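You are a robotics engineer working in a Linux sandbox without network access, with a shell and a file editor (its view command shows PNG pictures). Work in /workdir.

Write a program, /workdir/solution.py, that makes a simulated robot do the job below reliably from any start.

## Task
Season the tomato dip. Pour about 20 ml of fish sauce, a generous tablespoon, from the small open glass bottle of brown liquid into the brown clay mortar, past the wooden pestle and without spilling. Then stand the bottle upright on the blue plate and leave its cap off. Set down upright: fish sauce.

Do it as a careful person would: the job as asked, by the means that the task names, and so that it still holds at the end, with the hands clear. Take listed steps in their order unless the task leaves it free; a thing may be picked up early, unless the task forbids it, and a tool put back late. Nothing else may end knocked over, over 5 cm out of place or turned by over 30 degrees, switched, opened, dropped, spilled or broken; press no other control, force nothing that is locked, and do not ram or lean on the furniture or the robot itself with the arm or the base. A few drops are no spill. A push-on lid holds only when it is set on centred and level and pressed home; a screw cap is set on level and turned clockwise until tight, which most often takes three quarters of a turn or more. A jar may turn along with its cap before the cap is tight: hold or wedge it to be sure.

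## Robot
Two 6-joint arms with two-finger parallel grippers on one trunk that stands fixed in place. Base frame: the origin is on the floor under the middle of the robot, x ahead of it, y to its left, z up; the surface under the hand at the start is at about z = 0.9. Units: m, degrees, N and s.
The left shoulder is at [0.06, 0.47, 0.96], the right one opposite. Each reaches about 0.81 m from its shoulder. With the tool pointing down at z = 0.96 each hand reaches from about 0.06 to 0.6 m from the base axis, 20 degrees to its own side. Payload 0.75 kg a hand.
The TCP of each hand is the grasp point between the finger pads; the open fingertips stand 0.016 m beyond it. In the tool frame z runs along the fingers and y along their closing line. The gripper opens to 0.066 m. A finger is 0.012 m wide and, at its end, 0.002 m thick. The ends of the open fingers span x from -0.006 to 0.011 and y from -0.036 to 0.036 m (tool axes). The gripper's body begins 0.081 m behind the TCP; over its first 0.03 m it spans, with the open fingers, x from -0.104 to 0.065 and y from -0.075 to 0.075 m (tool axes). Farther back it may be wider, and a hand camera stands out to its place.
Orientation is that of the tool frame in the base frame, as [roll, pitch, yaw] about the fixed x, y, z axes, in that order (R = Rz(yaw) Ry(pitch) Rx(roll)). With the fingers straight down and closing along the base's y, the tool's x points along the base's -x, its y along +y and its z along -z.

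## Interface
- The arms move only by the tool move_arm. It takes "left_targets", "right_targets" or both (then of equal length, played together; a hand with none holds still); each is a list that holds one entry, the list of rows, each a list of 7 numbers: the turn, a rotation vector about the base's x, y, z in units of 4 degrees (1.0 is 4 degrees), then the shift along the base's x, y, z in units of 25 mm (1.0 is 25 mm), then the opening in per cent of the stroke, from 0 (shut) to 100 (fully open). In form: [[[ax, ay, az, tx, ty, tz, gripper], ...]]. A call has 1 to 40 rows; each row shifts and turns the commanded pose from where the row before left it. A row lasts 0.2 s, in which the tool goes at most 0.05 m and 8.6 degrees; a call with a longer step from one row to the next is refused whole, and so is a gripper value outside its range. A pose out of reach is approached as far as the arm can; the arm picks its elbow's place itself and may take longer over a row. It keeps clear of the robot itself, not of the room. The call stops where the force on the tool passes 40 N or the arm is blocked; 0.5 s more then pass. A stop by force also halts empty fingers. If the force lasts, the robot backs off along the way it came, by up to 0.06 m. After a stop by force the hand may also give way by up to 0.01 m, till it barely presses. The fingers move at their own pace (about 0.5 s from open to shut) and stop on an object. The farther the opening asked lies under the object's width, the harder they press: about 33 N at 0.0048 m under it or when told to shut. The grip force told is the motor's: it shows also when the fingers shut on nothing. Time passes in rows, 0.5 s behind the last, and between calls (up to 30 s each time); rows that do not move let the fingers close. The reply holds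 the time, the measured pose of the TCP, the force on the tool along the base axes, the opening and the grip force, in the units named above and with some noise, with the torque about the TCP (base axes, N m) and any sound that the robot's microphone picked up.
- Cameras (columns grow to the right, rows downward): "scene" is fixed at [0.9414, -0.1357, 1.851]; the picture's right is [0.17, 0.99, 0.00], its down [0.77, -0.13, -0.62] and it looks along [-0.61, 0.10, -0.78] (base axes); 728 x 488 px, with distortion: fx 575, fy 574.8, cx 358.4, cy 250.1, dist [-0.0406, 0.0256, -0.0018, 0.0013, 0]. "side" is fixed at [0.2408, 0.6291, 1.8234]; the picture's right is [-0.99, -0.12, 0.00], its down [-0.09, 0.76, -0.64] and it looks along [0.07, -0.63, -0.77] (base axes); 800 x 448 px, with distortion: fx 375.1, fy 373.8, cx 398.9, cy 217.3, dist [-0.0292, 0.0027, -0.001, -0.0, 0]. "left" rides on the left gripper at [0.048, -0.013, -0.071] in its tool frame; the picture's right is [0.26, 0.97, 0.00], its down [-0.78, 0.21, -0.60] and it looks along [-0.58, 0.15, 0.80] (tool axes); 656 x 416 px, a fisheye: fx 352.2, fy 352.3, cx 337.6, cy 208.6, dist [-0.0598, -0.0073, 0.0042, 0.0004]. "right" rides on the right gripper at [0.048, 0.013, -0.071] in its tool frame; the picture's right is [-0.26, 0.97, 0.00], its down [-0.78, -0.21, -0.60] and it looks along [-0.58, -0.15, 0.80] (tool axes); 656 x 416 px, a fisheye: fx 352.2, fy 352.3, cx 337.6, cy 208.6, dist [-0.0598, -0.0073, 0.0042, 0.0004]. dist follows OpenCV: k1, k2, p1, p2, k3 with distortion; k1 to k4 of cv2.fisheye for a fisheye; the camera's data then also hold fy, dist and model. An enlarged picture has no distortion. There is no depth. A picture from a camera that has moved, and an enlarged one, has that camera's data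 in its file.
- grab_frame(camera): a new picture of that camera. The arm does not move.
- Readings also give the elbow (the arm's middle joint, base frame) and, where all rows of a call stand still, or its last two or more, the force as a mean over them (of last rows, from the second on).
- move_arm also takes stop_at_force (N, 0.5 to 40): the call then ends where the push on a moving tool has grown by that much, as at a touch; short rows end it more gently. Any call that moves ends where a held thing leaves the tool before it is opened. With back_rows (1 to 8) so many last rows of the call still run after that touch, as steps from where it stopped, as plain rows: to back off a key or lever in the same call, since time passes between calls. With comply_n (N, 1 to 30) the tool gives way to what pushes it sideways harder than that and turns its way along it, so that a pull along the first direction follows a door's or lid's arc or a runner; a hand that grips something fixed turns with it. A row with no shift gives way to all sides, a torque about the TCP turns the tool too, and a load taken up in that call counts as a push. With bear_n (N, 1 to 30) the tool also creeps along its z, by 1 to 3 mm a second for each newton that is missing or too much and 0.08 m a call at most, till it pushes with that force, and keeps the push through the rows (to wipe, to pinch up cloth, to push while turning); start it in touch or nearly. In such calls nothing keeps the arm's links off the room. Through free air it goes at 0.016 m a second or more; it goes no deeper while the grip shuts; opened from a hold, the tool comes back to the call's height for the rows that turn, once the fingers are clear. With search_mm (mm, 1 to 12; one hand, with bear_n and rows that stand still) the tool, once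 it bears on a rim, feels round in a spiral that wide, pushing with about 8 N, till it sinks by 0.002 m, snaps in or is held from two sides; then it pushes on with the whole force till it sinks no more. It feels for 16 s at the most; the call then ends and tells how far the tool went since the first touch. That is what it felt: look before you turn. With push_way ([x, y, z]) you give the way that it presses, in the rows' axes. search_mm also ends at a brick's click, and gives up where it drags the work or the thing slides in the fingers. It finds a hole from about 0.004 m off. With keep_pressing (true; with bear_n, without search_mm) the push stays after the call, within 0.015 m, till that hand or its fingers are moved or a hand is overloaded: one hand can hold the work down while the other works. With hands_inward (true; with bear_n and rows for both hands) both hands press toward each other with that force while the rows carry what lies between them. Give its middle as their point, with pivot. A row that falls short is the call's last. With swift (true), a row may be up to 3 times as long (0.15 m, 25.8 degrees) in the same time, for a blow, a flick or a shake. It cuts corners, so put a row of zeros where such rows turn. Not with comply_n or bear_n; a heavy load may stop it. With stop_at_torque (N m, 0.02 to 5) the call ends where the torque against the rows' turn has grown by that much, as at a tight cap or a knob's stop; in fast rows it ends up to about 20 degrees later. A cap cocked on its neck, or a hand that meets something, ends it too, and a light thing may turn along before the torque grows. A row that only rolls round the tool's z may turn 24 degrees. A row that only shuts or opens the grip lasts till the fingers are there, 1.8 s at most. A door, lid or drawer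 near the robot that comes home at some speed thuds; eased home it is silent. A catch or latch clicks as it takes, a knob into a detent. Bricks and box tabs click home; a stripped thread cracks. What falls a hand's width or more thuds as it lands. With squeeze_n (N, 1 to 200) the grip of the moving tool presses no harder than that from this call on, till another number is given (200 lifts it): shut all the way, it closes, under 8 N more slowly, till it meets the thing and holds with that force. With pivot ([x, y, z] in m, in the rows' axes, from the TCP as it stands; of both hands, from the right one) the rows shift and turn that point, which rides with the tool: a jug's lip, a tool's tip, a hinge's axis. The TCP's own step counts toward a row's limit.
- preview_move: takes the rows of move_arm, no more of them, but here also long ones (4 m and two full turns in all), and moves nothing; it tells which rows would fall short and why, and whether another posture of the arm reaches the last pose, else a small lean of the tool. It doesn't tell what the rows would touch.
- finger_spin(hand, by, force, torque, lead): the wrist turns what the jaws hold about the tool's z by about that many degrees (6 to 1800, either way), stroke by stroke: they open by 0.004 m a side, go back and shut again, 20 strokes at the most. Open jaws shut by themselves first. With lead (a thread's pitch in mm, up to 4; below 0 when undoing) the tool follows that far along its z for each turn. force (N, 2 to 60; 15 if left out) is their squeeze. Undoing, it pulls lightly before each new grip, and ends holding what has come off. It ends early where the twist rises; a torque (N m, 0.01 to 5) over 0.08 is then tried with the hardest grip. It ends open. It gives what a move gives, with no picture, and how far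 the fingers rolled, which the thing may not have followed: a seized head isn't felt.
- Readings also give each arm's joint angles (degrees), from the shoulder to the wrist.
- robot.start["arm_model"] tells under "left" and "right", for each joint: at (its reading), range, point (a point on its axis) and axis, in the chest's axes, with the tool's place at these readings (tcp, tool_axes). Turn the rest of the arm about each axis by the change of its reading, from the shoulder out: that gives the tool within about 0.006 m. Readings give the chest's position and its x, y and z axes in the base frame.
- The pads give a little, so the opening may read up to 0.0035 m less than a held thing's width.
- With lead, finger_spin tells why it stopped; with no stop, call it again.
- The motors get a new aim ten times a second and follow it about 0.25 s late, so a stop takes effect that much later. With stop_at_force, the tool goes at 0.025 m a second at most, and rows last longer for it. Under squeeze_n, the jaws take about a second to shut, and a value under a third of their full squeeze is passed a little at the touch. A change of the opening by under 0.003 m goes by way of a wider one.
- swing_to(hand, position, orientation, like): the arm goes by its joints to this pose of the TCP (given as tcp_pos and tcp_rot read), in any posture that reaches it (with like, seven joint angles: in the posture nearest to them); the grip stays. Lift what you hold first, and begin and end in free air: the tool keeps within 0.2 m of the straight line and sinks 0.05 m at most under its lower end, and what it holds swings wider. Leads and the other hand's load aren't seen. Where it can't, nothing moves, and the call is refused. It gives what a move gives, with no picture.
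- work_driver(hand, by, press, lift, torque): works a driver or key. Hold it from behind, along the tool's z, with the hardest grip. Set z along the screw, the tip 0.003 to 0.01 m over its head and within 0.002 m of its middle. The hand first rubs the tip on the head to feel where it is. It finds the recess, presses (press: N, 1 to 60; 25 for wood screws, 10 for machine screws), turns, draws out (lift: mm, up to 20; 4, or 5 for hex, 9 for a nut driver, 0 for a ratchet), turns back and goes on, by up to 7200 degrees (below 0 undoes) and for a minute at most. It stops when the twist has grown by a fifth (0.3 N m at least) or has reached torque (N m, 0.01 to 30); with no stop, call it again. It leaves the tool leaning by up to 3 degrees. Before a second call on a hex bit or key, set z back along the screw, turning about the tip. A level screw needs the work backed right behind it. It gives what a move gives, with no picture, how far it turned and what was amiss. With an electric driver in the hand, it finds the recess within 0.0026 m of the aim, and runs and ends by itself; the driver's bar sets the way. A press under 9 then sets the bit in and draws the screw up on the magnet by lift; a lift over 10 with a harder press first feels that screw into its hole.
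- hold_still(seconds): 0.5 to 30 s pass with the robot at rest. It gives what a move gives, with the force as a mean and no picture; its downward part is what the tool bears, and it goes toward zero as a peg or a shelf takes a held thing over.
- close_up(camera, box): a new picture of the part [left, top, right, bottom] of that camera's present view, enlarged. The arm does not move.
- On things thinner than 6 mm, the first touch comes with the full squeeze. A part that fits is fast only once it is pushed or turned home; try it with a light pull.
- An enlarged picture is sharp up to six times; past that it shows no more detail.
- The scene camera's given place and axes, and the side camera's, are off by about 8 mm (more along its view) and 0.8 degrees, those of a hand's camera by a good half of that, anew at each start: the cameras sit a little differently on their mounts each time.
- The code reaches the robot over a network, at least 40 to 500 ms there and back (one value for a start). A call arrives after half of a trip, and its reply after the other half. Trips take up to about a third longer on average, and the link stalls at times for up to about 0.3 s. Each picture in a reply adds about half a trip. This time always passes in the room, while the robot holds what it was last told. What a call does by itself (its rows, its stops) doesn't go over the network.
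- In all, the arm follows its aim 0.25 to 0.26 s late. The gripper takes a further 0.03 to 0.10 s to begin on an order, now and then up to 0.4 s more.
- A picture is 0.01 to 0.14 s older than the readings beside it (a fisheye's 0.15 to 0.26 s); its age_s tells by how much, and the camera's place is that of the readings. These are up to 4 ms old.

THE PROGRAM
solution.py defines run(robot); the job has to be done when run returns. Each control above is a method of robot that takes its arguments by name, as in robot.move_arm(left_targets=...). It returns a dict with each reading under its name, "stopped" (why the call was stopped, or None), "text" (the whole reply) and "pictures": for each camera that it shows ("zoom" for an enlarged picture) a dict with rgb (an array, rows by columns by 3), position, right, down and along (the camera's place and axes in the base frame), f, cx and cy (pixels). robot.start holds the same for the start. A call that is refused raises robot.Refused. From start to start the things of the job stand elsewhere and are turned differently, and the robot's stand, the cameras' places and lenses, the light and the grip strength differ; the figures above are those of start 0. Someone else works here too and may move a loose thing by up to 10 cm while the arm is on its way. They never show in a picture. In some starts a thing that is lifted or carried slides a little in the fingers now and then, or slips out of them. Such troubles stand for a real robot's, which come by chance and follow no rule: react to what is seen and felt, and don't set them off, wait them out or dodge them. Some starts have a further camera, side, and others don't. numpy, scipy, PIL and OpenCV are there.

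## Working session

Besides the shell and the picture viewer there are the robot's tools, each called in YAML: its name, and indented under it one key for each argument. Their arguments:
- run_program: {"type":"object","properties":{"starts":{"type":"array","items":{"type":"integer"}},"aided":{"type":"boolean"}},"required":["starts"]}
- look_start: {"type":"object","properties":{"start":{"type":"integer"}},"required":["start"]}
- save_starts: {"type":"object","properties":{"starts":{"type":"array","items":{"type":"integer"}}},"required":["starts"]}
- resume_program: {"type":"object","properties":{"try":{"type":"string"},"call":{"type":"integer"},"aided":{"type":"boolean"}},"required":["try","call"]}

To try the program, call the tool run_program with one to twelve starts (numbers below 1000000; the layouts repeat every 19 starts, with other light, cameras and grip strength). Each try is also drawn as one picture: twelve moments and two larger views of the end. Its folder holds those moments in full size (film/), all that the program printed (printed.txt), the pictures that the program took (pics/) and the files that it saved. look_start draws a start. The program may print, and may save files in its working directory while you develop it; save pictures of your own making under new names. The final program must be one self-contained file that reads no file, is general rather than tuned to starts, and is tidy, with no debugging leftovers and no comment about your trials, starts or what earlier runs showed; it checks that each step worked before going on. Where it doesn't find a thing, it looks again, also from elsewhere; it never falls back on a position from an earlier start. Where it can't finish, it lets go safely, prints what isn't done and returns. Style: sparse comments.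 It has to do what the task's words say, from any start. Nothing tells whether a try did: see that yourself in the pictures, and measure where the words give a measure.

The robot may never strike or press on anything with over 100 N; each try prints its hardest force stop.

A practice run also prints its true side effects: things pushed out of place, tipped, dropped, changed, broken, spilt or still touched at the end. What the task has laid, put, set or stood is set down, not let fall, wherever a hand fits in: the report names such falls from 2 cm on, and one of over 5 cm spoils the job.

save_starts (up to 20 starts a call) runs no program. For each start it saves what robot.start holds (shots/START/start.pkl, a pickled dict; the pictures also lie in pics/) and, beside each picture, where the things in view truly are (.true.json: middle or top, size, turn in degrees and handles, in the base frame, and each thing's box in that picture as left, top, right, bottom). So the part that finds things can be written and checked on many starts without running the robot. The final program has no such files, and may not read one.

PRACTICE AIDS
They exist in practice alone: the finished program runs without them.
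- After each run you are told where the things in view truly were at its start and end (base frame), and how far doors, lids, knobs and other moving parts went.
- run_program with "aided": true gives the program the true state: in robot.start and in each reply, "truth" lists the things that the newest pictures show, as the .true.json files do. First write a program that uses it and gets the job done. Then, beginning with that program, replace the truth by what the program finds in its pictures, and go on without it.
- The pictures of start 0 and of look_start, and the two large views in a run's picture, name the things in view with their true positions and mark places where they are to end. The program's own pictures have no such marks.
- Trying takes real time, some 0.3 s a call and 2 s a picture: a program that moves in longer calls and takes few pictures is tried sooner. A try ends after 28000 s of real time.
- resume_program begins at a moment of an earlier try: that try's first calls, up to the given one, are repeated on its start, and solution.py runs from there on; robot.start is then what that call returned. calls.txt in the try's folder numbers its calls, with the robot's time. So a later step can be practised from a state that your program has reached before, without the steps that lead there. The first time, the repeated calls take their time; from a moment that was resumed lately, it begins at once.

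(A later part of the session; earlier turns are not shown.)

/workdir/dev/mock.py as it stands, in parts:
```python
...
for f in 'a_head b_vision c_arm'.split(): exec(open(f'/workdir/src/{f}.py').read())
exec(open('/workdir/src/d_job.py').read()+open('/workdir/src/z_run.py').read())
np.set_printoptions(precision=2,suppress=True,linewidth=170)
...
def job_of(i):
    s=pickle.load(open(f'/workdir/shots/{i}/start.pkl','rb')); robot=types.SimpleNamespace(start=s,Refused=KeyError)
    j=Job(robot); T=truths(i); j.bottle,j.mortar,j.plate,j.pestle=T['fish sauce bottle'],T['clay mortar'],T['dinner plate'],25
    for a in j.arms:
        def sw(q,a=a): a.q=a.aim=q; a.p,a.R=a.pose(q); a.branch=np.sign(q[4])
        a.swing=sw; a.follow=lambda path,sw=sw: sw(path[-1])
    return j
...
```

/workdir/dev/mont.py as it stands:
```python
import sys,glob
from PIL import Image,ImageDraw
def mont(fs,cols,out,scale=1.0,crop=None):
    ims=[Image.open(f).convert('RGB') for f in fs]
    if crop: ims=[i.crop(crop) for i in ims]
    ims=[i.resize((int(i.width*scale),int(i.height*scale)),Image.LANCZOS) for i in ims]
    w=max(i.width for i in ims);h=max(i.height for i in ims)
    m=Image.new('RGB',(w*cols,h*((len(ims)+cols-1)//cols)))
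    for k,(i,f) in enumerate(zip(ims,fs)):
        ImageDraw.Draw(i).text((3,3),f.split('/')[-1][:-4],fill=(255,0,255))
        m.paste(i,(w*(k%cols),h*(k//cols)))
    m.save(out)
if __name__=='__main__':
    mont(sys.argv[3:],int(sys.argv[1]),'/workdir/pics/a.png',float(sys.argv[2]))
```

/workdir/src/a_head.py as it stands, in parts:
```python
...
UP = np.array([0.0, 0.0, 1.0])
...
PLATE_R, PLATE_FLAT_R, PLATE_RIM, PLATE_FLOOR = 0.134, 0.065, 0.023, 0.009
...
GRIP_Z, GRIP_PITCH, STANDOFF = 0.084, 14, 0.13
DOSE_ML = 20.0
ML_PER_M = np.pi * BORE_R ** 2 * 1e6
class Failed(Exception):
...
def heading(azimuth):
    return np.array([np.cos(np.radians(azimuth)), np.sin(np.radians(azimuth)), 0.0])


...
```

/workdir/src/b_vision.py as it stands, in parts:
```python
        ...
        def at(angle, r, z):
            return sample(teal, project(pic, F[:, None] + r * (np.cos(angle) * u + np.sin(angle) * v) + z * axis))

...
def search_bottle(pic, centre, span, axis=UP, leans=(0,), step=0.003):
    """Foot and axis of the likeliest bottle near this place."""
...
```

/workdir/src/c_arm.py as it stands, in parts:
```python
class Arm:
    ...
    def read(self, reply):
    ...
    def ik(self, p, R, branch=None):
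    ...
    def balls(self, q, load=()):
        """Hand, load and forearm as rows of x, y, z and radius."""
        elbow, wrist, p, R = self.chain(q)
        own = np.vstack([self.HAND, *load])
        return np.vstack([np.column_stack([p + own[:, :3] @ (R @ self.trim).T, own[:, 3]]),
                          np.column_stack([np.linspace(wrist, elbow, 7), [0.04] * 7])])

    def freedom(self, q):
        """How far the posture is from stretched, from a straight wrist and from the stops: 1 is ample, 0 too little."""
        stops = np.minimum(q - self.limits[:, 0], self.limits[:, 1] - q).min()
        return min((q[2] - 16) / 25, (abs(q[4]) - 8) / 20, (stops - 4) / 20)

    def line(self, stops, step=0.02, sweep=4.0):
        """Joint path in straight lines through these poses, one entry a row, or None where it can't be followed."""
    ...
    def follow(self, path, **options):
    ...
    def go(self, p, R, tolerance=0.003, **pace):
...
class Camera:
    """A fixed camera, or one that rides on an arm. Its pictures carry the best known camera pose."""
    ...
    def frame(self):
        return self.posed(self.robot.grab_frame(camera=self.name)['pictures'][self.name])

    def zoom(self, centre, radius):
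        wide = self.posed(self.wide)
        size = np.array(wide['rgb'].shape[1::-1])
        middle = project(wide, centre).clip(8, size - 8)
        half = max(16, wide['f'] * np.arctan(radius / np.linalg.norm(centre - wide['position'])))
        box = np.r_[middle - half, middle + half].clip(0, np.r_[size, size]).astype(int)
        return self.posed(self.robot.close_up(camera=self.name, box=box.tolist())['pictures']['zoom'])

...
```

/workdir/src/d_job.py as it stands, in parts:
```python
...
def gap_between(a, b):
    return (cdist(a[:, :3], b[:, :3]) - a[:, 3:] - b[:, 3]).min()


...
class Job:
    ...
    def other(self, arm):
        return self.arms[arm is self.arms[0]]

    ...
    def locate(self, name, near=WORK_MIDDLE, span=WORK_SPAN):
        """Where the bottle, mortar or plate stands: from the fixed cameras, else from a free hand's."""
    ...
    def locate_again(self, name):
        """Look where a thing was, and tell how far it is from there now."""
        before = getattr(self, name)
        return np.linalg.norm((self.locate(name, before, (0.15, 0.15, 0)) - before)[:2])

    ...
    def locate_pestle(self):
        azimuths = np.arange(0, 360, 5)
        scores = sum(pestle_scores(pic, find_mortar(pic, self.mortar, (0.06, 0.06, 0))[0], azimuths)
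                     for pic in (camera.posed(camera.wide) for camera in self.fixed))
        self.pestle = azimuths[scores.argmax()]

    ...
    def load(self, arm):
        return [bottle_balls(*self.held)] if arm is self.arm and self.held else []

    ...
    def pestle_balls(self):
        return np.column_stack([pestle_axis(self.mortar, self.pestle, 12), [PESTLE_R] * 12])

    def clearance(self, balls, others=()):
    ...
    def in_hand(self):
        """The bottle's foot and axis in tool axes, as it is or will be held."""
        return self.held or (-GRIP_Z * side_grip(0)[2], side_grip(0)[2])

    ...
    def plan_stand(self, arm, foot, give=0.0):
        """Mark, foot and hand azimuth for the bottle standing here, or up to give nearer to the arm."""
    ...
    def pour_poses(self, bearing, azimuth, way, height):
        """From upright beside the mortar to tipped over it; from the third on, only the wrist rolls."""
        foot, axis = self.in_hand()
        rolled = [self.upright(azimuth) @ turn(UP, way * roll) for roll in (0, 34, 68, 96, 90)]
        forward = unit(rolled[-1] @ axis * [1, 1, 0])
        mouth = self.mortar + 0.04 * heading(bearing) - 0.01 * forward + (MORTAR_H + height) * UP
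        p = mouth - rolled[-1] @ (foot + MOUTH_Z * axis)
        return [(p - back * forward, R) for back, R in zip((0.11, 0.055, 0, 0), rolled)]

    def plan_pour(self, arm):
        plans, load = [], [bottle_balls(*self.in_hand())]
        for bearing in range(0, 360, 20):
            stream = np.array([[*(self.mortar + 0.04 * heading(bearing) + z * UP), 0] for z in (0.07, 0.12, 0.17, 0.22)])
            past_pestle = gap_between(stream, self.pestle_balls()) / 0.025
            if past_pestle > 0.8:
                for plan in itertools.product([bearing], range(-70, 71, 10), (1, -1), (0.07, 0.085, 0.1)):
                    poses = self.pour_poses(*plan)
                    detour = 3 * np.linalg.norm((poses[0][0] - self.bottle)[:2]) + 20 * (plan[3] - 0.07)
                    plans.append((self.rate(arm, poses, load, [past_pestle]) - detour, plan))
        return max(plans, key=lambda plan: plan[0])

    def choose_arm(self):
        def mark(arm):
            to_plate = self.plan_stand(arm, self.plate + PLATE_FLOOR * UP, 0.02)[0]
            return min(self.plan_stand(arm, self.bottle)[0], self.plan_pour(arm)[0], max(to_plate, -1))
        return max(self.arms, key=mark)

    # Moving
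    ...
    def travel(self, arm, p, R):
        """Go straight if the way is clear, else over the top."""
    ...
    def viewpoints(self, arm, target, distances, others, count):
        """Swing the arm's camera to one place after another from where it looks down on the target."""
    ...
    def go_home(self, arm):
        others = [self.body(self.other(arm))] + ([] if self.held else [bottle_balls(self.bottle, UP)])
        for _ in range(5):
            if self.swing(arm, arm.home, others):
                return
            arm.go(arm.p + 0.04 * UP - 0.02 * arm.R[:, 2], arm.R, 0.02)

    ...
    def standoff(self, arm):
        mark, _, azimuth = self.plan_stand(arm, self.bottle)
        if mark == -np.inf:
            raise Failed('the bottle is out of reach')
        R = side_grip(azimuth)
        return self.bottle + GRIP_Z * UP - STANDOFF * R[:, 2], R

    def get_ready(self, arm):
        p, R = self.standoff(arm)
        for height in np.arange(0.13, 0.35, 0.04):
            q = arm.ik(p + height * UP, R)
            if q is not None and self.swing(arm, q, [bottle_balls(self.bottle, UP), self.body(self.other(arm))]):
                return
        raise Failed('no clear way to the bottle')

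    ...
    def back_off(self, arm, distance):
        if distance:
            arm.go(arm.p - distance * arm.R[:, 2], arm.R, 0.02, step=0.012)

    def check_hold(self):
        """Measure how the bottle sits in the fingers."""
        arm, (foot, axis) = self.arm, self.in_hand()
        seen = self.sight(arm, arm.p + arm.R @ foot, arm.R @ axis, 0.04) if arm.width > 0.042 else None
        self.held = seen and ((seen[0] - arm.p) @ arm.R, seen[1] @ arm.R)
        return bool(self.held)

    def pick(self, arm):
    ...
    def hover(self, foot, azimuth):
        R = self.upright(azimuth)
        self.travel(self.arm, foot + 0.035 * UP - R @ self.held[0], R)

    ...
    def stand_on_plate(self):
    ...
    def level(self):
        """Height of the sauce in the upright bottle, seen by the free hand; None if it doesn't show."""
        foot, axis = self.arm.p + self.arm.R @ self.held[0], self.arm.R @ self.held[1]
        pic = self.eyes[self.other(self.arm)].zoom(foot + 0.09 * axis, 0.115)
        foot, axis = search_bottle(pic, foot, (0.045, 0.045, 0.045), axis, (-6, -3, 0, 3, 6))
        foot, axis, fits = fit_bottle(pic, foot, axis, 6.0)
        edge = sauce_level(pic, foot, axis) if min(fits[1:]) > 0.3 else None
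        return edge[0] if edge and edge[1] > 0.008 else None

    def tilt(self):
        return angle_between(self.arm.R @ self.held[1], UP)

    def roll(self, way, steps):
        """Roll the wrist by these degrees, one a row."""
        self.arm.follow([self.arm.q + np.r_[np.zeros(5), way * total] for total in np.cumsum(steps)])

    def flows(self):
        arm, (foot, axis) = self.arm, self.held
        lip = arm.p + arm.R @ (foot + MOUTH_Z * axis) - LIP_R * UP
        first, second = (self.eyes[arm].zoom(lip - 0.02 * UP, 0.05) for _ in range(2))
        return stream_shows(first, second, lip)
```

```bash
cd /workdir; python3 - <<'E'
p='/workdir/src/d_job.py'; v=open(p).read()
v=v.replace('''        def mark(arm):
            to_plate = self.plan_stand(arm, self.plate + PLATE_FLOOR * UP, 0.02)[0]
            return min(self.plan_stand(arm, self.bottle)[0], self.plan_pour(arm)[0], max(to_plate, -1))
        return max(self.arms, key=mark)
''','''        options = []
        for arm, branch in itertools.product(self.arms, (1, -1)):
            arm.work_branch = branch
            to_plate = max(self.plan_stand(arm, self.plate + PLATE_FLOOR * UP, 0.02)[0], -1)
            marks = [self.plan_stand(arm, self.bottle)[0], self.plan_pour(arm)[0], to_plate]
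            options.append((np.minimum(marks, 1.2) @ [1, 2, 1], arm, branch))
        mark, arm, arm.work_branch = max(options, key=lambda option: option[0])
        if mark == -np.inf:
            raise Failed('no arm reaches both bottle and mortar')
        return arm
''')
v=v.replace("0.04 * heading(bearing)","AIM_R * heading(bearing)")
v=v.replace("past_pestle = gap_between(stream, self.pestle_balls()) / 0.025","past_pestle = gap_between(stream, self.pestle_balls()) / 0.035")
v=v.replace("20 * (plan[3] - 0.07)","40 * (plan[3] - 0.07)")
open(p,'w').write(v)
p='/workdir/src/a_head.py'; v=open(p).read()
v=v.replace("DOSE_ML = 20.0","AIM_R = 0.043\nDOSE_ML = 20.0")
open(p,'w').write(v)
E
cat > src/z_run.py <<'E'
    def pour(self, plan, begin, extra, rows):
        """Tip till the sauce starts, a little farther for some rows, and back. Returns the tilt it started at."""
        arm, way, poses = self.arm, plan[2], self.pour_poses(*plan)
        arm.follow(arm.line(poses[1:3], sweep=5))
        arm.go(*poses[2])
        self.locate_again('mortar')
        self.check_hold()
        arm.go(*self.pour_poses(*plan)[2])
        for _ in range(2):
            need = begin - self.tilt()
            if need > 0.2:
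                self.roll(way, np.diff(need * (1 - np.cos(np.linspace(0, np.pi, 3 + int(need)))) / 2))
        while self.flows() < 3:
            if self.tilt() > 97:
                break
            self.roll(way, [0.4, 0.4, 0, 0])
        onset = self.tilt()
        self.roll(way, [extra / 2] * 2 + [0] * rows + [-4, -6, -6, -4] + [0] * 6)
        arm.follow(arm.line([poses[1], poses[0]], sweep=5))
        arm.go(*poses[0])
        self.robot.hold_still(seconds=1.5)
        return onset

    def dose(self):
        arm, free = self.arm, self.other(self.arm)
        self.locate_again('mortar')
        mark, plan = self.plan_pour(arm)
        poses = self.pour_poses(*plan)
        self.travel(arm, *poses[0])
        self.check_hold()
        sweep = np.vstack([arm.balls(arm.ik(*pose), self.load(arm)) for pose in poses])
        target = arm.p + arm.R @ (self.held[0] + 0.075 * self.held[1])
        for _ in self.viewpoints(free, target, (0.26, 0.3), [sweep], 3):
            full = self.level()
            if full:
                break
        begin = 80
        for extra, rows in TRIALS:
            onset = self.pour(plan, begin, extra, rows)
            before, self.poured = self.poured, (full - self.level()) * ML_PER_M
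            print('POUR', begin, onset, extra, rows, 'ml', self.poured - before, self.poured)
            begin = onset + (self.poured - before) / 10 - 2
        self.go_home(free)

    def survey(self):
        self.locate('mortar')
        self.locate_pestle()
        self.locate('plate')
        self.locate('bottle')

    def do(self):
        self.survey()
        self.pick(self.choose_arm())
        self.dose()
        self.stand_on_plate()
        self.go_home(self.arm)


TRIALS = [(1.2, 10), (0.6, 5)]


def run(robot):
    Job(robot).do()
E
cat > dev/hook.py <<'E'


import pickle, traceback, time as _time
np.set_printoptions(precision=4, suppress=True, linewidth=200)
_LOG, _STATE = [], {'truth': {}, 't': 0, 'n': 0, 'depth': 0}


class _Spy:
    def __init__(s, robot):
        s._r, s.start, s.Refused = robot, robot.start, robot.Refused
        s._see(robot.start)

    def _see(s, r):
        for t in r.get('truth') or []:
            _STATE['truth'][t['name']] = t
        _STATE['t'] = r.get('time_s', _STATE['t'])

    def __getattr__(s, name):
        def call(**kw):
            _STATE['n'] += 1
            r = getattr(s._r, name)(**kw)
            s._see(r)
            _LOG.append((_STATE['n'], name, kw, {k: v for k, v in r.items() if k != 'pictures'}))
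            if r.get('stopped') or 'sound' in r:
                print('   !!', _STATE['n'], name, r.get('stopped'), r.get('sound'))
            return r
        return call


def _short(x):
    if isinstance(x, (Arm,)): return x.hand
    if isinstance(x, Camera): return x.name
    if isinstance(x, dict): return 'pic'
    if isinstance(x, Job): return ''
    if isinstance(x, (tuple, list)): return '(' + ' '.join(map(_short, x)) + ')'
    if isinstance(x, np.ndarray): return str(x) if x.size <= 6 else 'M'
    if isinstance(x, float): return f'{x:.4f}'
    return str(x)


def _true(name):
    t = _STATE['truth'].get(name)
    return f" TRUE {t['centre']} tilt {t['tilt']} z {t['foot_top_z']}" if t else ''


def _trace(owner, name, after=None, args=True):
    f = owner[name] if isinstance(owner, dict) else getattr(owner, name)

    def g(*a, **k):
        out = f(*a, **k)
        print(f"[{_STATE['n']:3d} {_STATE['t']:5.1f}] {name} {_short(a) if args else ''} -> {_short(out)}", after(*a) if after else '')
        return out
    if isinstance(owner, dict): owner[name] = g
    else: setattr(owner, name, g)


_B = 'fish sauce bottle'
_NAMES = {'bottle': _B, 'mortar': 'clay mortar', 'plate': 'dinner plate'}
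_posed = Camera.posed
_PICS = {}
def _posed2(self, pic):
    out = _posed(self, pic)
    if pic is not self.wide: _PICS[_STATE['n']] = {k: v for k, v in out.items() if k != 'rgb'}
    return out
Camera.posed = _posed2
_fit = fit_bottle
def fit_bottle(pic, *a, **k):
    out = _fit(pic, *a, **k)
    _PICS.get(_STATE['n'], {})['fit'] = out
    _STATE['fit'] = out[2]
    return out
for _n in ('find_mortar', 'find_plate', 'sauce_level'): _trace(globals(), _n, args=False)
_trace(Job, 'locate', lambda s, n, *a: _true(_NAMES[n]), False)
_trace(Job, 'spot_bottle', lambda s, c, *a: f"{c.name} {_STATE['fit']}", False)
_trace(Job, 'locate_pestle', lambda s: s.pestle)
_trace(Job, 'choose_arm', lambda s: [a.work_branch for a in s.arms])
_trace(Job, 'sight', lambda s, a, *r: f"{_STATE['fit']} tcp {a.p}" + _true(_B), False)
_trace(Job, 'close_in', lambda s, a: f"trim {np.degrees(Rot.from_matrix(a.trim).as_rotvec())}")
_trace(Job, 'check_hold', lambda s: f"{_short(s.held)} w {s.arm.width}")
_trace(Job, 'level', lambda s: f"{_STATE['fit']}" + _true(_B))
_trace(Job, 'flows', lambda s: f"tilt {s.tilt():.2f}" + _true(_B))
_trace(Job, 'set_down', lambda s, *a: f"at {s.bottle}")
_trace(Job, 'pour')
_trace(Arm, 'swing', lambda s, q: f"q {s.q}")
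_run = run


def run(robot):
    try:
        _run(_Spy(robot))
    except Exception:
        traceback.print_exc()
        print(traceback.format_exc())
    finally:
        print('END', _STATE['n'], _STATE['t'], 'cpu', _time.process_time())
        pickle.dump((_LOG, _PICS), open('log.pkl', 'wb'))
E
cat > build.sh <<'E'
cd /workdir; cat src/a_head.py src/b_vision.py src/c_arm.py src/d_job.py src/z_run.py > solution.py
for f in "$@"; do cat dev/$f.py >> solution.py; done; python3 -m py_compile solution.py && wc -l solution.py
E
sh build.sh hook
cat > dev/mock2.py <<'E'
exec(open('/workdir/dev/mock.py').read().split("if __name__")[0])
for i in range(19):
    j=job_of(i); t0=time.time(); a=j.arm=j.choose_arm(); line=f'{i:2d} {a.hand} {a.work_branch} '
    j.get_ready(a); line+=f'ready {a.p} '
    p,R=j.standoff(a); j.travel(a,p,R); a.go(p+STANDOFF*R[:,2],R); j.held=j.in_hand(); a.go(a.p+.035*UP,R)
    mark,plan=j.plan_pour(a); poses=j.pour_poses(*plan); j.travel(a,*poses[0]); line+=f'{plan} clr {min(j.clearance(a.balls(q,j.load(a))) for q in a.line(poses[1:])):.3f} '
    sweep=np.vstack([a.balls(a.ik(*pose),j.load(a)) for pose in poses]); f=j.other(a)
    target=a.p+a.R@(j.held[0]+.075*j.held[1]); n=0
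    for _ in j.viewpoints(f,target,(.26,.3),[sweep],3):
        if not n: line+=f'view {f.p} {f.q.round()} fr {f.freedom(f.q):.2f} gap {gap_between(f.balls(f.q),sweep):.3f}'
        n+=1
    j.go_home(f); line+=f' n{n} home {np.allclose(f.q,f.home)}'
    m,foot,az=j.plan_stand(a,j.plate+.009*UP,.02); j.hover(foot,az); a.go(a.p-.035*UP,a.R); j.bottle=foot; j.held=None; j.back_off(a,STANDOFF); z=a.p[2]; j.go_home(a)
    print(line,np.allclose(a.q,a.home),round(time.time()-t0,1))
E
python3 dev/mock2.py
```

```text
1021 solution.py
 0 right -1 ready [ 0.25 -0.11  1.15] (160, 20, 1, 0.07) clr 0.021 view [0.39 0.1  1.29] [ -31.   10.   64.  -59.   57. -106.] fr 1.93 gap 0.104 n3 home True True 2.2
 1 right -1 ready [ 0.39 -0.01  1.15] (160, 10, 1, 0.07) clr 0.020 view [0.47 0.15 1.28] [ -23.   15.   58.  -54.   55. -124.] fr 1.68 gap 0.082 n2 home True True 2.2
 2 right -1 ready [ 0.34 -0.07  1.15] (160, 10, 1, 0.07) clr 0.020 view [0.43 0.1  1.28] [ -34.   12.   62.  -47.   47. -131.] fr 1.83 gap 0.086 n2 home True True 2.4
 3 right -1 ready [ 0.28 -0.09  1.15] (160, 20, 1, 0.07) clr 0.021 view [0.38 0.1  1.28] [ -33.   10.   65.  -59.   56. -106.] fr 1.96 gap 0.096 n3 home True True 2.4
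 4 right -1 ready [ 0.41 -0.    1.15] (160, 10, 1, 0.07) clr 0.020 view [0.47 0.14 1.28] [ -24.   16.   57.  -54.   55. -124.] fr 1.64 gap 0.079 n2 home True True 2.3
 5 right -1 ready [ 0.33 -0.04  1.15] (160, 20, 1, 0.07) clr 0.021 view [0.44 0.14 1.28] [ -26.    9.   66.  -53.   52. -124.] fr 1.98 gap 0.091 n2 home True True 2.3
 6 left 1 ready [0.34 0.16 1.15] (160, 10, 1, 0.07) clr 0.020  n0 home True True 2.4
 7 left 1 ready [0.37 0.17 1.15] (160, 10, 1, 0.07) clr 0.020 view [0.42 0.04 1.29] [ 44.  40.  19.  41.  58. 129.] fr 0.13 gap 0.035 n1 home True True 2.5
 8 left 1 ready [0.31 0.14 1.15] (160, 10, 1, 0.07) clr 0.020  n0 home True True 2.3
 9 right -1 ready [ 0.3  -0.07  1.15] (160, 20, 1, 0.07) clr 0.021 view [0.38 0.1  1.29] [ -32.   10.   65.  -59.   57. -106.] fr 1.97 gap 0.102 n3 home True True 2.4
10 left 1 ready [0.35 0.16 1.15] (160, 10, 1, 0.07) clr 0.020  n0 home True True 2.5
11 right -1 ready [ 0.31 -0.07  1.15] (160, 20, 1, 0.07) clr 0.021 view [0.39 0.11 1.29] [ -31.   11.   62.  -58.   58. -107.] fr 1.86 gap 0.110 n3 home True True 2.4
12 right -1 ready [ 0.35 -0.12  1.15] (160, 10, 1, 0.07) clr 0.020 view [0.43 0.04 1.29] [ -44.   19.   53.  -26.   37. -139.] fr 1.47 gap 0.066 n2 home True True 2.4
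13 right -1 ready [ 0.25 -0.16  1.15] (160, 20, 1, 0.07) clr 0.021 view [0.39 0.06 1.29] [ -37.   16.   55.  -54.   54. -113.] fr 1.58 gap 0.110 n2 home True True 2.5
14 right -1 ready [ 0.35 -0.1   1.15] (160, 10, 1, 0.07) clr 0.020 view [0.42 0.04 1.29] [ -41.   19.   52.  -37.   45. -141.] fr 1.42 gap 0.084 n2 home True True 2.5
15 right -1 ready [ 0.34 -0.05  1.15] (160, 10, 1, 0.07) clr 0.020 view [0.43 0.1  1.29] [-33.  12.  61. 133. -48.  49.] fr 1.79 gap 0.091 n2 home True True 2.3
16 right -1 ready [ 0.33 -0.07  1.15] (160, 10, 1, 0.07) clr 0.020 view [0.42 0.1  1.29] [ -34.   11.   63.  -46.   47. -131.] fr 1.87 gap 0.087 n2 home True True 2.3
17 right -1 ready [ 0.3  -0.1   1.15] (160, 20, 1, 0.07) clr 0.021 view [0.43 0.1  1.29] [ -33.   13.   60.  -47.   48. -130.] fr 1.76 gap 0.099 n2 home True True 2.4
18 right -1 ready [ 0.33 -0.09  1.15] (160, 10, 1, 0.07) clr 0.020 view [0.47 0.1  1.29] [ -30.   21.   49.  -48.   52. -131.] fr 1.33 gap 0.087 n2 home True True 2.4
```

```bash
cd /workdir; python3 - <<'E'
p='/workdir/src/d_job.py'; v=open(p).read()
a=v.index("        foot, axis = self.arm.p + self.arm.R @ self.held[0], self.arm.R @ self.held[1]\n        pic = self.eyes[self.other"); b=v.index("        foot, axis, fits = fit_bottle(pic, foot, axis, 6.0)\n        edge")
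v=v[:a]+'''        arm, eye = self.arm, self.eyes[self.other(self.arm)]
        foot, axis = arm.p + arm.R @ self.held[0], arm.R @ self.held[1]
        foot = search_bottle(eye.frame(), foot, (0.06, 0.06, 0.03), axis, step=0.004)[0]
        pic = eye.zoom(foot + 0.085 * axis, 0.085)
        foot, axis = search_bottle(pic, foot, (0.03, 0.03, 0.04), axis, (-6, -3, 0, 3, 6))
'''+v[b:]
open(p,'w').write(v)
E
sed -i 's/(0.26, 0.3)/(0.26, 0.32, 0.38)/' src/z_run.py; sed -i 's/(.26,.3)/(.26,.32,.38)/' dev/mock2.py; python3 dev/mock2.py | sed -n '1p;7,9p;11p;13p'; sh build.sh hook
```

```text
 0 right -1 ready [ 0.25 -0.11  1.15] (160, 20, 1, 0.07) clr 0.021 view [0.38 0.15 1.35] [-30.   4.  58. 137. -58.  41.] fr 1.67 gap 0.172 n3 home True True 2.8
 6 left 1 ready [0.34 0.16 1.15] (160, 10, 1, 0.07) clr 0.020 view [0.35 0.02 1.36] [ 58.  26.  29.   2.  52. 163.] fr 0.38 gap 0.098 n1 home True True 2.6
 7 left 1 ready [0.37 0.17 1.15] (160, 10, 1, 0.07) clr 0.020 view [0.35 0.01 1.36] [ 59.  24.  31.   2.  51. 164.] fr 0.36 gap 0.103 n1 home True True 2.6
 8 left 1 ready [0.31 0.14 1.15] (160, 10, 1, 0.07) clr 0.020 view [0.36 0.02 1.35] [ 59.  26.  29.   2.  50. 164.] fr 0.37 gap 0.089 n1 home True True 2.5
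10 left 1 ready [0.35 0.16 1.15] (160, 10, 1, 0.07) clr 0.020 view [0.35 0.01 1.36] [ 58.  25.  30.   2.  51. 163.] fr 0.39 gap 0.102 n1 home True True 2.4
12 right -1 ready [ 0.35 -0.12  1.15] (160, 10, 1, 0.07) clr 0.020 view [0.43 0.05 1.3 ] [ -43.   18.   51.  -25.   40. -140.] fr 1.42 gap 0.083 n2 home True True 2.5
1023 solution.py
```

run_program:
  starts: [17,6,1]
  aided: true

```text
start 17: the program ran to its end; ended at 154 s after 139 calls; force stops 0; side effects: none; picture: runs/008_start17/film.png
truly, at the start (base frame, m): fish sauce bottle middle [0.422, -0.069, 0.986], turned 64.0 degrees; clay mortar middle [0.52, -0.25, 0.981], turned -90.0 degrees; dinner plate middle [0.46, 0.12, 0.912], turned -90.0 degrees; wooden pestle middle [0.579, -0.223, 1.058], turned -168.0 degrees; roasted shallot piece middle [0.498, -0.218, 0.944], turned 56.0 degrees; kitchen scale tare button middle [0.634, 0.31, 0.919], slid to -0.0 (shut 0.0, open 0.002)
truly, at the end (base frame, m): fish sauce bottle middle [0.458, 0.119, 0.993], turned 78.0 degrees; clay mortar middle [0.52, -0.25, 0.981], turned -90.0 degrees; dinner plate middle [0.46, 0.12, 0.912], turned -90.0 degrees; roasted shallot piece middle [0.485, -0.218, 0.951], turned 47.0 degrees; wooden pestle middle [0.579, -0.223, 1.057], turned -167.0 degrees; roasted shallot piece middle [0.498, -0.218, 0.943], turned 56.0 degrees; kitchen scale tare button middle [0.634, 0.31, 0.919], slid to -0.0 (shut 0.0, open 0.002); top drawer middle [0.547, -0.45, 0.779], slid to 0.0 (shut 0.0, open 0.475)
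truly, parts that move: kitchen scale tare button slides from 0 (shut) to 2 (open) mm: -0 at the start, -0 to -0 on the way, -0 at the end; top drawer slides from 0 (shut) to 475 (open) mm: 0 at the start, 0 to 0 on the way, 0 at the end
  84.2] sauce_level  -> (0.0686 0.0221) 
[ 87  84.2] level () -> 0.0686 [0.5556 0.6389 0.9643] TRUE [0.468, -0.009, 1.132] tilt 2 z [1.045, 1.22]
POUR 80 85.50104075446417 1.2 10 ml 6.152495052790201 6.152495052790201
[ 90  90.5] find_mortar  -> ([ 0.521  -0.236   0.9015] 0.61414796) 
[ 90  90.5] locate  -> [ 0.521  -0.236   0.9015]  TRUE [0.52, -0.25, 0.981] tilt 0 z [0.9, 1.062]
[ 91  90.5] sight  -> ([ 0.4557 -0.0695  1.0938] [ 0.1671 -0.8998  0.4031]) [0.25   0.75   0.6071] tcp [ 0.4701 -0.1452  1.1275] TRUE [0.471, -0.138, 1.128] tilt 65 z [1.059, 1.198]
[ 91  90.5] check_hold () -> True ([0.0817 0.0013 0.0197] [-0.971  -0.0135 -0.2387]) w 0.0496
[ 98  99.6] flows () -> 0.0000 tilt 83.90 TRUE [0.47, -0.114, 1.129] tilt 83 z [1.083, 1.176]
[101 101.2] flows () -> 0.0924 tilt 84.96 TRUE [0.47, -0.114, 1.129] tilt 84 z [1.084, 1.174]
[104 102.8] flows () -> 0.0000 tilt 85.78 TRUE [0.47, -0.114, 1.129] tilt 85 z [1.086, 1.173]
[107 104.4] flows () -> 78.5589 tilt 86.21 TRUE [0.47, -0.114, 1.128] tilt 85 z [1.085, 1.171]
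[111 116.8] pour ( (160 20 1 0.0700) 84.1163 0.6000 5) -> 86.2060 
[113 116.8] sauce_level  -> (0.0673 0.0317) 
[113 116.8] level () -> 0.0673 [0.5833 0.6111 1.    ] TRUE [0.458, -0.028, 1.132] tilt 2 z [1.045, 1.22]
POUR 84.1162902597432 86.2060113790535 0.6 5 ml 2.35242457900803 8.50491963179823
[114 119.7] swing (left [ -0.1536  -8.0006  79.498    0.1046 108.9028  -0.1197]) -> None q [ -0.2852  -6.596   79.401   -0.1134 108.6945  -0.3214]
[115 119.7] find_plate  -> ([0.459  0.109  0.9015] 0.7378806) 
[115 119.7] locate  -> [0.459  0.109  0.9015]  TRUE [0.46, 0.12, 0.912] tilt 0 z [0.9, 0.925]
[121 127.0] sight  -> ([0.461  0.1042 0.9402] [-0.0018  0.0238  0.9997]) [0.1667 0.8333 0.6071] tcp [0.4613 0.1066 1.0244] TRUE [0.459, 0.114, 1.027] tilt 2 z [0.94, 1.115]
[121 127.0] check_hold () -> True ([0.0819 0.0004 0.0195] [-0.9713 -0.0064 -0.2377]) w 0.0496
[122 127.0] find_plate  -> ([0.457  0.109  0.9015] 0.62390935) 
[122 127.0] locate  -> [0.457  0.109  0.9015]  TRUE [0.46, 0.12, 0.912] tilt 0 z [0.9, 0.925]
[138 150.0] sight  -> ([0.4643 0.1081 0.9051] [-0.0071 -0.0181  0.9998]) [0.0833 0.5833 0.4643] tcp [0.3501 0.047  1.0213] TRUE [0.458, 0.119, 0.993] tilt 0 z [0.906, 1.079]
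[138 150.0] set_down ( [0.459  0.109  0.9105] 30) -> None at [0.4583 0.11   0.9069]
[139 153.9] swing (right [  0.0117  -8.0455  79.4997   0.1063 108.8455   0.1461]) -> None q [  0.2224  -6.7957  80.2249   0.3169 108.3704   0.1222]
END 139 153.9 cpu 8.62639635

start 6: the program ran to its end; ended at 101 s after 88 calls; force stops 0; side effects: fish sauce is still touched; picture: runs/008_start6/film.png
truly, at the start (base frame, m): fish sauce bottle middle [0.46, 0.129, 0.986], turned 72.0 degrees; clay mortar middle [0.47, -0.05, 0.981], turned -90.0 degrees; dinner plate middle [0.41, 0.32, 0.912], turned -90.0 degrees; kitchen scale tare button middle [0.584, 0.51, 0.919], slid to -0.0 (shut 0.0, open 0.002)
truly, at the end (base frame, m): fish sauce bottle middle [0.445, 0.176, 1.138], turned 93.0 degrees; clay mortar middle [0.47, -0.05, 0.981], turned -90.0 degrees; dinner plate middle [0.41, 0.32, 0.912], turned -90.0 degrees; wooden pestle middle [0.529, -0.023, 1.058], turned -168.0 degrees; roasted shallot piece middle [0.435, -0.017, 0.951], turned 47.0 degrees; roasted shallot piece middle [0.448, -0.018, 0.944], turned 56.0 degrees; roasted shallot piece middle [0.423, -0.032, 0.953], turned -108.0 degrees; spring onion slice middle [0.436, -0.036, 0.948], turned -168.0 degrees; roasted tomato middle [0.64, 0.202, 0.925], turned -20.0 degrees; roasted tomato middle [0.642, 0.138, 0.925], turned 35.0 degrees; spring onion slice middle [0.428, -0.048, 0.95], turned -135.0 degrees; roasted garlic clove middle [0.424, -0.049, 0.944], turned -108.0 degrees; roasted shallot piece middle [0.435, -0.053, 0.937], turned -31.0 degrees; spring onion slice middle [0.44, -0.063, 0.945], turned -137.0 degrees; spring onion slice middle [0.451, -0.07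, 0.951], turned 153.0 degrees; side plate middle [0.66, 0.17, 0.91], turned -90.0 degrees
truly, parts that move: kitchen scale tare button slides from 0 (shut) to 2 (open) mm: -0 at the start, -0 to -0 on the way, -0 at the end
1]  TRUE [0.47, -0.05, 0.981] tilt 0 z [0.9, 1.062]
[ 64  66.9] sight  -> ([0.4503 0.1889 1.0422] [-0.0013  0.0036  1.    ]) [0.     0.8333 0.5714] tcp [0.4551 0.1899 1.1274] TRUE [0.445, 0.175, 1.137] tilt 4 z [1.049, 1.225]
[ 64  66.9] check_hold () -> True ([ 0.0844 -0.0012  0.0126] [-0.9788  0.0165 -0.2043]) w 0.0478
[ 65  70.3] swing (right [ 58.7352  31.9484  18.571    1.5477  55.2684 163.9323]) -> None q [ 58.623   32.5379  18.5941   1.4004  56.2056 164.1181]
[ 67  70.3] level () -> None [0.1667 0.1389 1.    ] TRUE [0.445, 0.176, 1.138] tilt 4 z [1.049, 1.226]
[ 70  77.1] find_mortar  -> ([ 0.486 -0.032  0.901] 0.822905) 
[ 70  77.1] locate  -> [ 0.486 -0.032  0.901]  TRUE [0.47, -0.05, 0.981] tilt 0 z [0.9, 1.062]
[ 71  77.1] sight  -> ([0.4483 0.1582 1.0953] [ 0.0305 -0.9177  0.3961]) [0.     0.7778 0.6071] tcp [0.4544 0.0809 1.1277] TRUE [0.443, 0.069, 1.138] tilt 66 z [1.076, 1.2]
[ 71  77.1] check_hold () -> True ([ 0.0828 -0.0006  0.0145] [-0.9766  0.0125 -0.2145]) w 0.0478
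[ 76  83.5] flows () -> 0.0000 tilt 79.86 TRUE [0.441, 0.073, 1.137] tilt 80 z [1.091, 1.183]
[ 79  85.4] flows () -> 0.0000 tilt 80.64 TRUE [0.441, 0.073, 1.138] tilt 80 z [1.093, 1.183]
[ 82  87.2] flows () -> 8.0892 tilt 81.42 TRUE [0.441, 0.073, 1.137] tilt 81 z [1.093, 1.182]
[ 86 100.7] pour ( (160 10 1 0.0700) 80 1.2000 10) -> 81.4247 
[ 88 100.7] level () -> None [0.1111 0.1389 1.    ] TRUE [0.445, 0.176, 1.138] tilt 4 z [1.05, 1.226]
Traceback (most recent call last):
  File "solution.py", line 1017, in run
    _run(_Spy(robot))
    ~~~~^^^^^^^^^^^^^
  File "solution.py", line 927, in run
    Job(robot).do()
    ~~~~~~~~~~~~~^^
  File "solution.py", line 918, in do
    self.dose()
    ~~~~~~~~~^^
  File "solution.py", line 904, in dose
    before, self.poured = self.poured, (full - self.level()) * ML_PER_M
                                        ~~~~~^~~~~~~~~~~~~~
TypeError: unsupported operand type(s) for -: 'NoneType' and 'NoneType'
Traceback (most recent call last):
  File "solution.py", line 1017, in run
    _run(_Spy(robot))
    ~~~~^^^^^^^^^^^^^
  File "solution.py", line 927, in run
    Job(robot).do()
    ~~~~~~~~~~~~~^^
  File "solution.py", line 918, in do
    self.dose()
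    ~~~~~~~~~^^
  File "solution.py", line 904, in dose
    before, self.poured = self.poured, (full - self.level()) * ML_PER_M
                                        ~~~~~^~~~~~~~~~~~~~
TypeError: unsupported operand type(s) for -: 'NoneType' and 'NoneType'

END 88 100.7 cpu 8.335076

start 1: the program ran to its end; ended at 73 s after 63 calls; force stops 0; side effects: fish sauce is still touched; picture: runs/008_start1/film.png
truly, at the start (base frame, m): fish sauce bottle middle [0.512, -0.01, 0.986], turned -101.0 degrees; clay mortar middle [0.52, -0.2, 0.981], turned -90.0 degrees; dinner plate middle [0.428, 0.234, 0.912], turned -3.0 degrees; spring onion slice middle [0.478, -0.22, 0.946], turned -126.0 degrees; roasted chilli middle [0.481, -0.217, 0.939], turned -50.0 degrees; spring onion slice middle [0.501, -0.22, 0.951], turned 153.0 degrees; spring onion slice middle [0.49, -0.213, 0.945], turned -137.0 degrees; spring onion slice middle [0.478, -0.198, 0.95], turned -135.0 degrees; roasted garlic clove middle [0.474, -0.199, 0.944], turned -108.0 degrees; roasted shallot piece middle [0.513, -0.238, 0.933], turned -101.0 degrees; roasted shallot piece middle [0.505, -0.225, 0.937], turned -6.0 degrees; roasted shallot piece middle [0.485, -0.203, 0.937], turned -31.0 degrees; roasted shallot piece middle [0.473, -0.182, 0.953], turned -108.0 degrees; spring onion slice middle [0.531, -0.233, 0.937], turned -93.0 degrees; roasted shallot piece middle [0.526, -0.233, 0.931], turned -16.0 degrees; spring onion slice middle [0.486, -0.186, 0.948], turned -168.0 degrees
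truly, at the end (base frame, m): fish sauce bottle middle [0.456, 0.039, 1.131], turned -79.0 degrees; clay mortar middle [0.52, -0.2, 0.981], turned -90.0 degrees; dinner plate middle [0.428, 0.234, 0.912], turned -3.0 degrees; wooden pestle middle [0.579, -0.173, 1.058], turned -168.0 degrees; roasted shallot piece middle [0.485, -0.167, 0.951], turned 47.0 degrees; roasted shallot piece middle [0.498, -0.168, 0.944], turned 56.0 degrees; roasted shallot piece middle [0.473, -0.182, 0.953], turned -108.0 degrees; spring onion slice middle [0.486, -0.186, 0.948], turned -168.0 degrees; spring onion slice middle [0.478, -0.198, 0.95], turned -135.0 degrees; roasted garlic clove middle [0.494, -0.19, 0.939], turned -132.0 degrees; roasted garlic clove middle [0.474, -0.199, 0.944], turned -108.0 degrees; roasted shallot piece middle [0.485, -0.203, 0.937], turned -31.0 degrees; roasted tomato middle [0.69, 0.052, 0.925], turned -20.0 degrees; spring onion slice middle [0.49, -0.213, 0.945], turned -137.0 degrees; roasted tomato middle [0.692, -0.012, 0.925], turned 35.0 degrees; spring onion slice middle [0.501, -0.22, 0.951], turned 153.0 degrees
ght  -> ([0.5214 0.0053 0.9009] [-0.0291  0.0036  0.9996]) [0.0556 0.8333 0.6429] tcp [0.3935 0.0062 1.008 ] TRUE [0.512, -0.01, 0.986] tilt 0 z [0.9, 1.073]
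[ 45  51.9] sight  -> ([0.5141 0.0042 0.8991] [ 0.0282 -0.0038  0.9996]) [0.1667 0.9167 0.5714] tcp [0.4601 0.005  0.9936] TRUE [0.512, -0.01, 0.986] tilt 0 z [0.9, 1.073]
[ 48  55.1] sight  -> ([0.5157 0.0028 0.9009] [ 0.0047 -0.0006  1.    ]) [0.1111 0.8889 0.6071] tcp [0.4891 0.0034 0.9911] TRUE [0.512, -0.01, 0.986] tilt 0 z [0.9, 1.073]
[ 51  58.4] sight  -> ([0.5155 0.0016 0.9013] [ 0.005  -0.0004  1.    ]) [0.1111 0.7778 0.3214] tcp [0.5159 0.0035 0.9856] TRUE [0.512, -0.01, 0.986] tilt 0 z [0.9, 1.073]
[ 51  58.4] close_in ( right) -> True trim [-0.1566  1.0641  0.9106]
[ 52  58.4] spot_bottle  -> ([0.5158 0.003  0.9013] 1.0000) scene [0.0833 0.2778 1.    ]
[ 53  58.4] spot_bottle  -> ([0.5208 0.0139 0.9014] 1.0000) side [0.6667 0.3889 1.    ]
[ 57  65.3] sight  -> ([ 0.5485 -0.0058  0.9562] [-0.1369  0.0666  0.9883]) [0.2778 0.5    0.2143] tcp [0.5164 0.0034 1.02  ] TRUE [0.512, -0.009, 1.021] tilt 1 z [0.933, 1.108]
[ 57  65.3] check_hold () -> True ([ 0.0541 -0.009   0.0467] [-0.9253  0.0594 -0.3745]) w 0.049
[ 58  65.3] find_mortar  -> ([ 0.521  -0.189   0.9013] 0.89371663) 
[ 58  65.3] locate  -> [ 0.521  -0.189   0.9013]  TRUE [0.52, -0.2, 0.981] tilt 0 z [0.9, 1.062]
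[ 63  72.8] sight  -> None [0.3333 0.4444 0.25  ] tcp [0.4591 0.0501 1.1327] TRUE [0.456, 0.039, 1.131] tilt 9 z [1.041, 1.221]
[ 63  72.8] check_hold () -> False None w 0.049
Traceback (most recent call last):
  File "solution.py", line 1017, in run
    _run(_Spy(robot))
    ~~~~^^^^^^^^^^^^^
  File "solution.py", line 927, in run
    Job(robot).do()
    ~~~~~~~~~~~~~^^
  File "solution.py", line 918, in do
    self.dose()
    ~~~~~~~~~^^
  File "solution.py", line 896, in dose
    target = arm.p + arm.R @ (self.held[0] + 0.075 * self.held[1])
                              ~~~~~~~~~^^^
TypeError: 'NoneType' object is not subscriptable
Traceback (most recent call last):
  File "solution.py", line 1017, in run
    _run(_Spy(robot))
    ~~~~^^^^^^^^^^^^^
  File "solution.py", line 927, in run
    Job(robot).do()
    ~~~~~~~~~~~~~^^
  File "solution.py", line 918, in do
    self.dose()
    ~~~~~~~~~^^
  File "solution.py", line 896, in dose
    target = arm.p + arm.R @ (self.held[0] + 0.075 * self.held[1])
                              ~~~~~~~~~^^^
TypeError: 'NoneType' object is not subscriptable

END 63 72.8 cpu 6.741345138
```

```bash
cd /workdir; cut -c1-200 runs/008_start17/printed.txt | grep -v find_ | head -48; ls runs/008_start1/pics/*.png runs/008_start6/pics/*.png | xargs -n1 basename | tr '\n' ' '; python3 dev/mont.py 3 0.8 runs/008_start1/pics/05[17]_right.png runs/008_start1/pics/063_right.png runs/008_start6/pics/06[467]_*.png
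```

```text
[  1   0.0] locate  -> [ 0.548 -0.223  0.9  ]  TRUE [0.52, -0.25, 0.981] tilt 0 z [0.9, 1.062]
[  1   0.0] locate_pestle () -> None 20
[  2   0.0] locate  -> [0.477 0.126 0.9  ]  TRUE [0.46, 0.12, 0.912] tilt 0 z [0.9, 0.925]
[  4   0.0] spot_bottle  -> ([ 0.4401 -0.0603  0.8999] 0.6958) scene [0.7222 0.7222 0.6429]
[  4   0.0] locate  -> [ 0.4401 -0.0603  0.8999]  TRUE [0.422, -0.069, 0.986] tilt 0 z [0.9, 1.073]
[  4   0.0] choose_arm () -> right [-1, -1]
[  5   7.3] swing (right [ 79.623   12.6673  89.8036 100.1755 -67.5347 -82.0833]) -> None q [ 79.4833  12.942   89.738  100.3904 -67.3156 -81.9606]
[  7   7.3] spot_bottle  -> ([ 0.4401 -0.0603  0.8999] 0.7262) scene [0.7778 0.7222 0.6786]
[  7   7.3] locate  -> [ 0.4401 -0.0603  0.8999]  TRUE [0.422, -0.069, 0.986] tilt 0 z [0.9, 1.073]
[ 10  11.3] sight  -> ([ 0.4272 -0.0817  0.9007] [-0.0293 -0.0123  0.9995]) [0.0556 0.6667 0.5   ] tcp [ 0.3168 -0.0822  1.0162] TRUE [0.422, -0.069, 0.986] tilt 0 z [0.9, 1.073]
[ 11  11.3] spot_bottle  -> ([ 0.4389 -0.0627  0.8975] 0.8214) scene [0.7222 0.6667 0.8214]
[ 12  11.3] spot_bottle  -> ([ 0.4239 -0.0496  0.8977] 0.7500) side [0.5833 0.4167 0.75  ]
[ 13  11.3] locate  -> [ 0.531  -0.247   0.8975]  TRUE [0.52, -0.25, 0.981] tilt 0 z [0.9, 1.062]
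[ 13  11.3] close_in ( right) -> False trim [ 0.0932  1.7785 -0.3854]
[ 16  14.0] sight  -> ([ 0.4238 -0.0818  0.8985] [ 0.0151 -0.0128  0.9998]) [0.0556 0.5    0.5   ] tcp [ 0.3019 -0.1163  1.0131] TRUE [0.422, -0.069, 0.986] tilt 0 z [0.9, 1.073]
[ 21  19.8] sight  -> ([ 0.4238 -0.08    0.9007] [ 0.0019 -0.0011  1.    ]) [0.1111 0.6111 0.4643] tcp [ 0.3698 -0.0985  0.9986] TRUE [0.422, -0.069, 0.986] tilt 0 z [0.9, 1.073]
[ 25  23.7] sight  -> ([ 0.4223 -0.0789  0.9013] [ 0.0075 -0.0009  1.    ]) [0.3056 0.7778 0.5   ] tcp [ 0.398  -0.0867  0.9909] TRUE [0.422, -0.069, 0.986] tilt 0 z [0.9, 1.073]
[ 29  27.4] sight  -> ([ 0.4214 -0.0776  0.9015] [ 0.012  -0.0019  0.9999]) [0.3333 0.7222 0.5   ] tcp [ 0.4226 -0.0779  0.9853] TRUE [0.422, -0.069, 0.986] tilt 0 z [0.9, 1.073]
[ 29  27.4] close_in ( right) -> True trim [ 0.3226  1.0449 -1.3809]
[ 30  27.4] spot_bottle  -> ([ 0.4258 -0.08    0.9014] 0.7857) scene [0.7222 0.8056 0.7857]
[ 31  27.4] spot_bottle  -> ([ 0.4221 -0.0867  0.9016] 0.8929) side [0.1944 0.3333 0.8929]
[ 35  33.0] sight  -> ([ 0.4227 -0.0775  0.9379] [ 0.008  -0.0046  1.    ]) [0.2778 0.7778 0.5714] tcp [ 0.4239 -0.078   1.0221] TRUE [0.424, -0.069, 1.023] tilt 1 z [0.936, 1.11]
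[ 35  33.0] check_hold () -> True ([0.0819 0.0013 0.0194] [-0.9718 -0.0128 -0.2356]) w 0.0496
[ 36  33.0] locate  -> [ 0.53   -0.239   0.9015]  TRUE [0.52, -0.25, 0.981] tilt 0 z [0.9, 1.062]
[ 39  37.4] sight  -> ([ 0.4663 -0.0174  1.0439] [-0.0004  0.0015  1.    ]) [0.2222 0.8056 0.6071] tcp [ 0.4667 -0.0172  1.1281] TRUE [0.467, -0.009, 1.132] tilt 2 z [1.044, 1.219]
[ 39  37.4] check_hold () -> True ([0.0819 0.001  0.0194] [-0.9718 -0.011  -0.2355]) w 0.0496
[ 40  40.3] swing (left [ -36.8856    1.7951   60.6129  -30.2909   48.7441 -137.5509]) -> None q [ -36.7035    1.7706   61.5897  -30.1417   48.9252 -137.1054]
[ 42  40.3] level () -> None [0.5278 0.2222 1.    ] TRUE [0.467, -0.009, 1.132] tilt 2 z [1.045, 1.22]
[ 43  42.0] swing (left [ -28.0998   28.2119   42.8874  -52.017    61.2604 -137.1055]) -> None q [ -28.2267   28.359    43.7849  -51.3968   61.2638 -137.2146]
[ 45  42.0] sauce_level  -> (0.0720 0.0319) 
[ 45  42.0] level () -> 0.0720 [0.5556 0.6111 1.    ] TRUE [0.467, -0.009, 1.133] tilt 2 z [1.045, 1.22]
[ 52  51.3] locate  -> [ 0.522  -0.259   0.9015]  TRUE [0.52, -0.25, 0.981] tilt 0 z [0.9, 1.062]
[ 53  51.3] sight  -> ([ 0.4639 -0.0502  1.0969] [ 0.1683 -0.9008  0.4003]) [0.2222 0.75   0.6071] tcp [ 0.4784 -0.126   1.1304] TRUE [0.479, -0.119, 1.132] tilt 65 z [1.063, 1.201]
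[ 53  51.3] check_hold () -> True ([0.0818 0.0013 0.0196] [-0.9713 -0.0131 -0.2376]) w 0.0496
[ 60  59.5] flows () -> 0.0000 tilt 79.71 TRUE [0.47, -0.139, 1.129] tilt 79 z [1.077, 1.182]
[ 63  61.1] flows () -> 0.0000 tilt 80.45 TRUE [0.47, -0.139, 1.13] tilt 79 z [1.079, 1.181]
[ 66  62.7] flows () -> 0.0000 tilt 81.55 TRUE [0.471, -0.14, 1.13] tilt 81 z [1.081, 1.18]
[ 69  64.3] flows () -> 0.0000 tilt 82.04 TRUE [0.47, -0.14, 1.13] tilt 81 z [1.081, 1.18]
[ 72  66.0] flows () -> 0.0000 tilt 82.80 TRUE [0.47, -0.14, 1.13] tilt 82 z [1.082, 1.178]
[ 75  67.6] flows () -> 1.0877 tilt 84.09 TRUE [0.47, -0.14, 1.131] tilt 83 z [1.084, 1.177]
[ 78  69.2] flows () -> 0.0000 tilt 84.45 TRUE [0.47, -0.14, 1.132] tilt 83 z [1.086, 1.177]
[ 81  70.8] flows () -> 28.9949 tilt 85.50 TRUE [0.47, -0.14, 1.131] tilt 84 z [1.087, 1.176]
[ 85  84.2] pour ( (160 20 1 0.0700) 80 1.2000 10) -> 85.5010 
[ 87  84.2] sauce_level  -> (0.0686 0.0221) 
[ 87  84.2] level () -> 0.0686 [0.5556 0.6389 0.9643] TRUE [0.468, -0.009, 1.132] tilt 2 z [1.045, 1.22]
POUR 80 85.50104075446417 1.2 10 ml 6.152495052790201 6.152495052790201
[ 90  90.5] locate  -> [ 0.521  -0.236   0.9015]  TRUE [0.52, -0.25, 0.981] tilt 0 z [0.9, 1.062]
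[ 91  90.5] sight  -> ([ 0.4557 -0.0695  1.0938] [ 0.1671 -0.8998  0.4031]) [0.25   0.75   0.6071] tcp [ 0.4701 -0.1452  1.1275] TRUE [0.471, -0.138, 1.128] tilt 65 z [1.059, 1.198]
000_left.png 000_right.png 000_scene.png 000_side.png 001_scene.png 002_scene.png 003_scene.png 004_zoom.png 007_scene.png 008_zoom.png 015_right.png 016_zoom.png 017_zoom.png 018_scene.png 021_right.png 027_right.png 033_right.png 039_right.png 042_scene.png 043_zoom.png 046_right.png 052_right.png 056_right.png 059_right.png 060_zoom.png 061_zoom.png 067_right.png 068_scene.png 074_right.png 000_left.png 000_right.png 000_scene.png 000_side.png 001_scene.png 002_scene.png 003_scene.png 004_zoom.png 007_scene.png 008_zoom.png 011_left.png 012_zoom.png 014_zoom.png 015_scene.png 018_left.png 024_left.png 030_left.png 036_left.png 039_zoom.png 040_zoom.png 041_scene.png 044_left.png 050_left.png 056_left.png 062_left.png 063_zoom.png 064_zoom.png 068_left.png 069_scene.png 075_left.png 077_right.png 078_zoom.png 082_scene.png 083_left.png 088_zoom.png 089_zoom.png 091_zoom.png 092_zoom.png 094_zoom.png 095_zoom.png 102_right.png 103_zoom.png Traceback (most recent call last):
  File "/workdir/dev/mont.py", line 14, in <module>
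    mont(sys.argv[3:],int(sys.argv[1]),'/workdir/pics/a.png',float(sys.argv[2]))
    ~~~~^^^^^^^^^^^^^^^^^^^^^^^^^^^^^^^^^^^^^^^^^^^^^^^^^^^^^^^^^^^^^^^^^^^^^^^^
  File "/workdir/dev/mont.py", line 4, in mont
    ims=[Image.open(f).convert('RGB') for f in fs]
         ~~~~~~~~~~^^^
    fp = builtins.open(filename, "rb")
FileNotFoundError: [Errno 2] No such file or directory: 'runs/008_start1/pics/05[17]_right.png'
```

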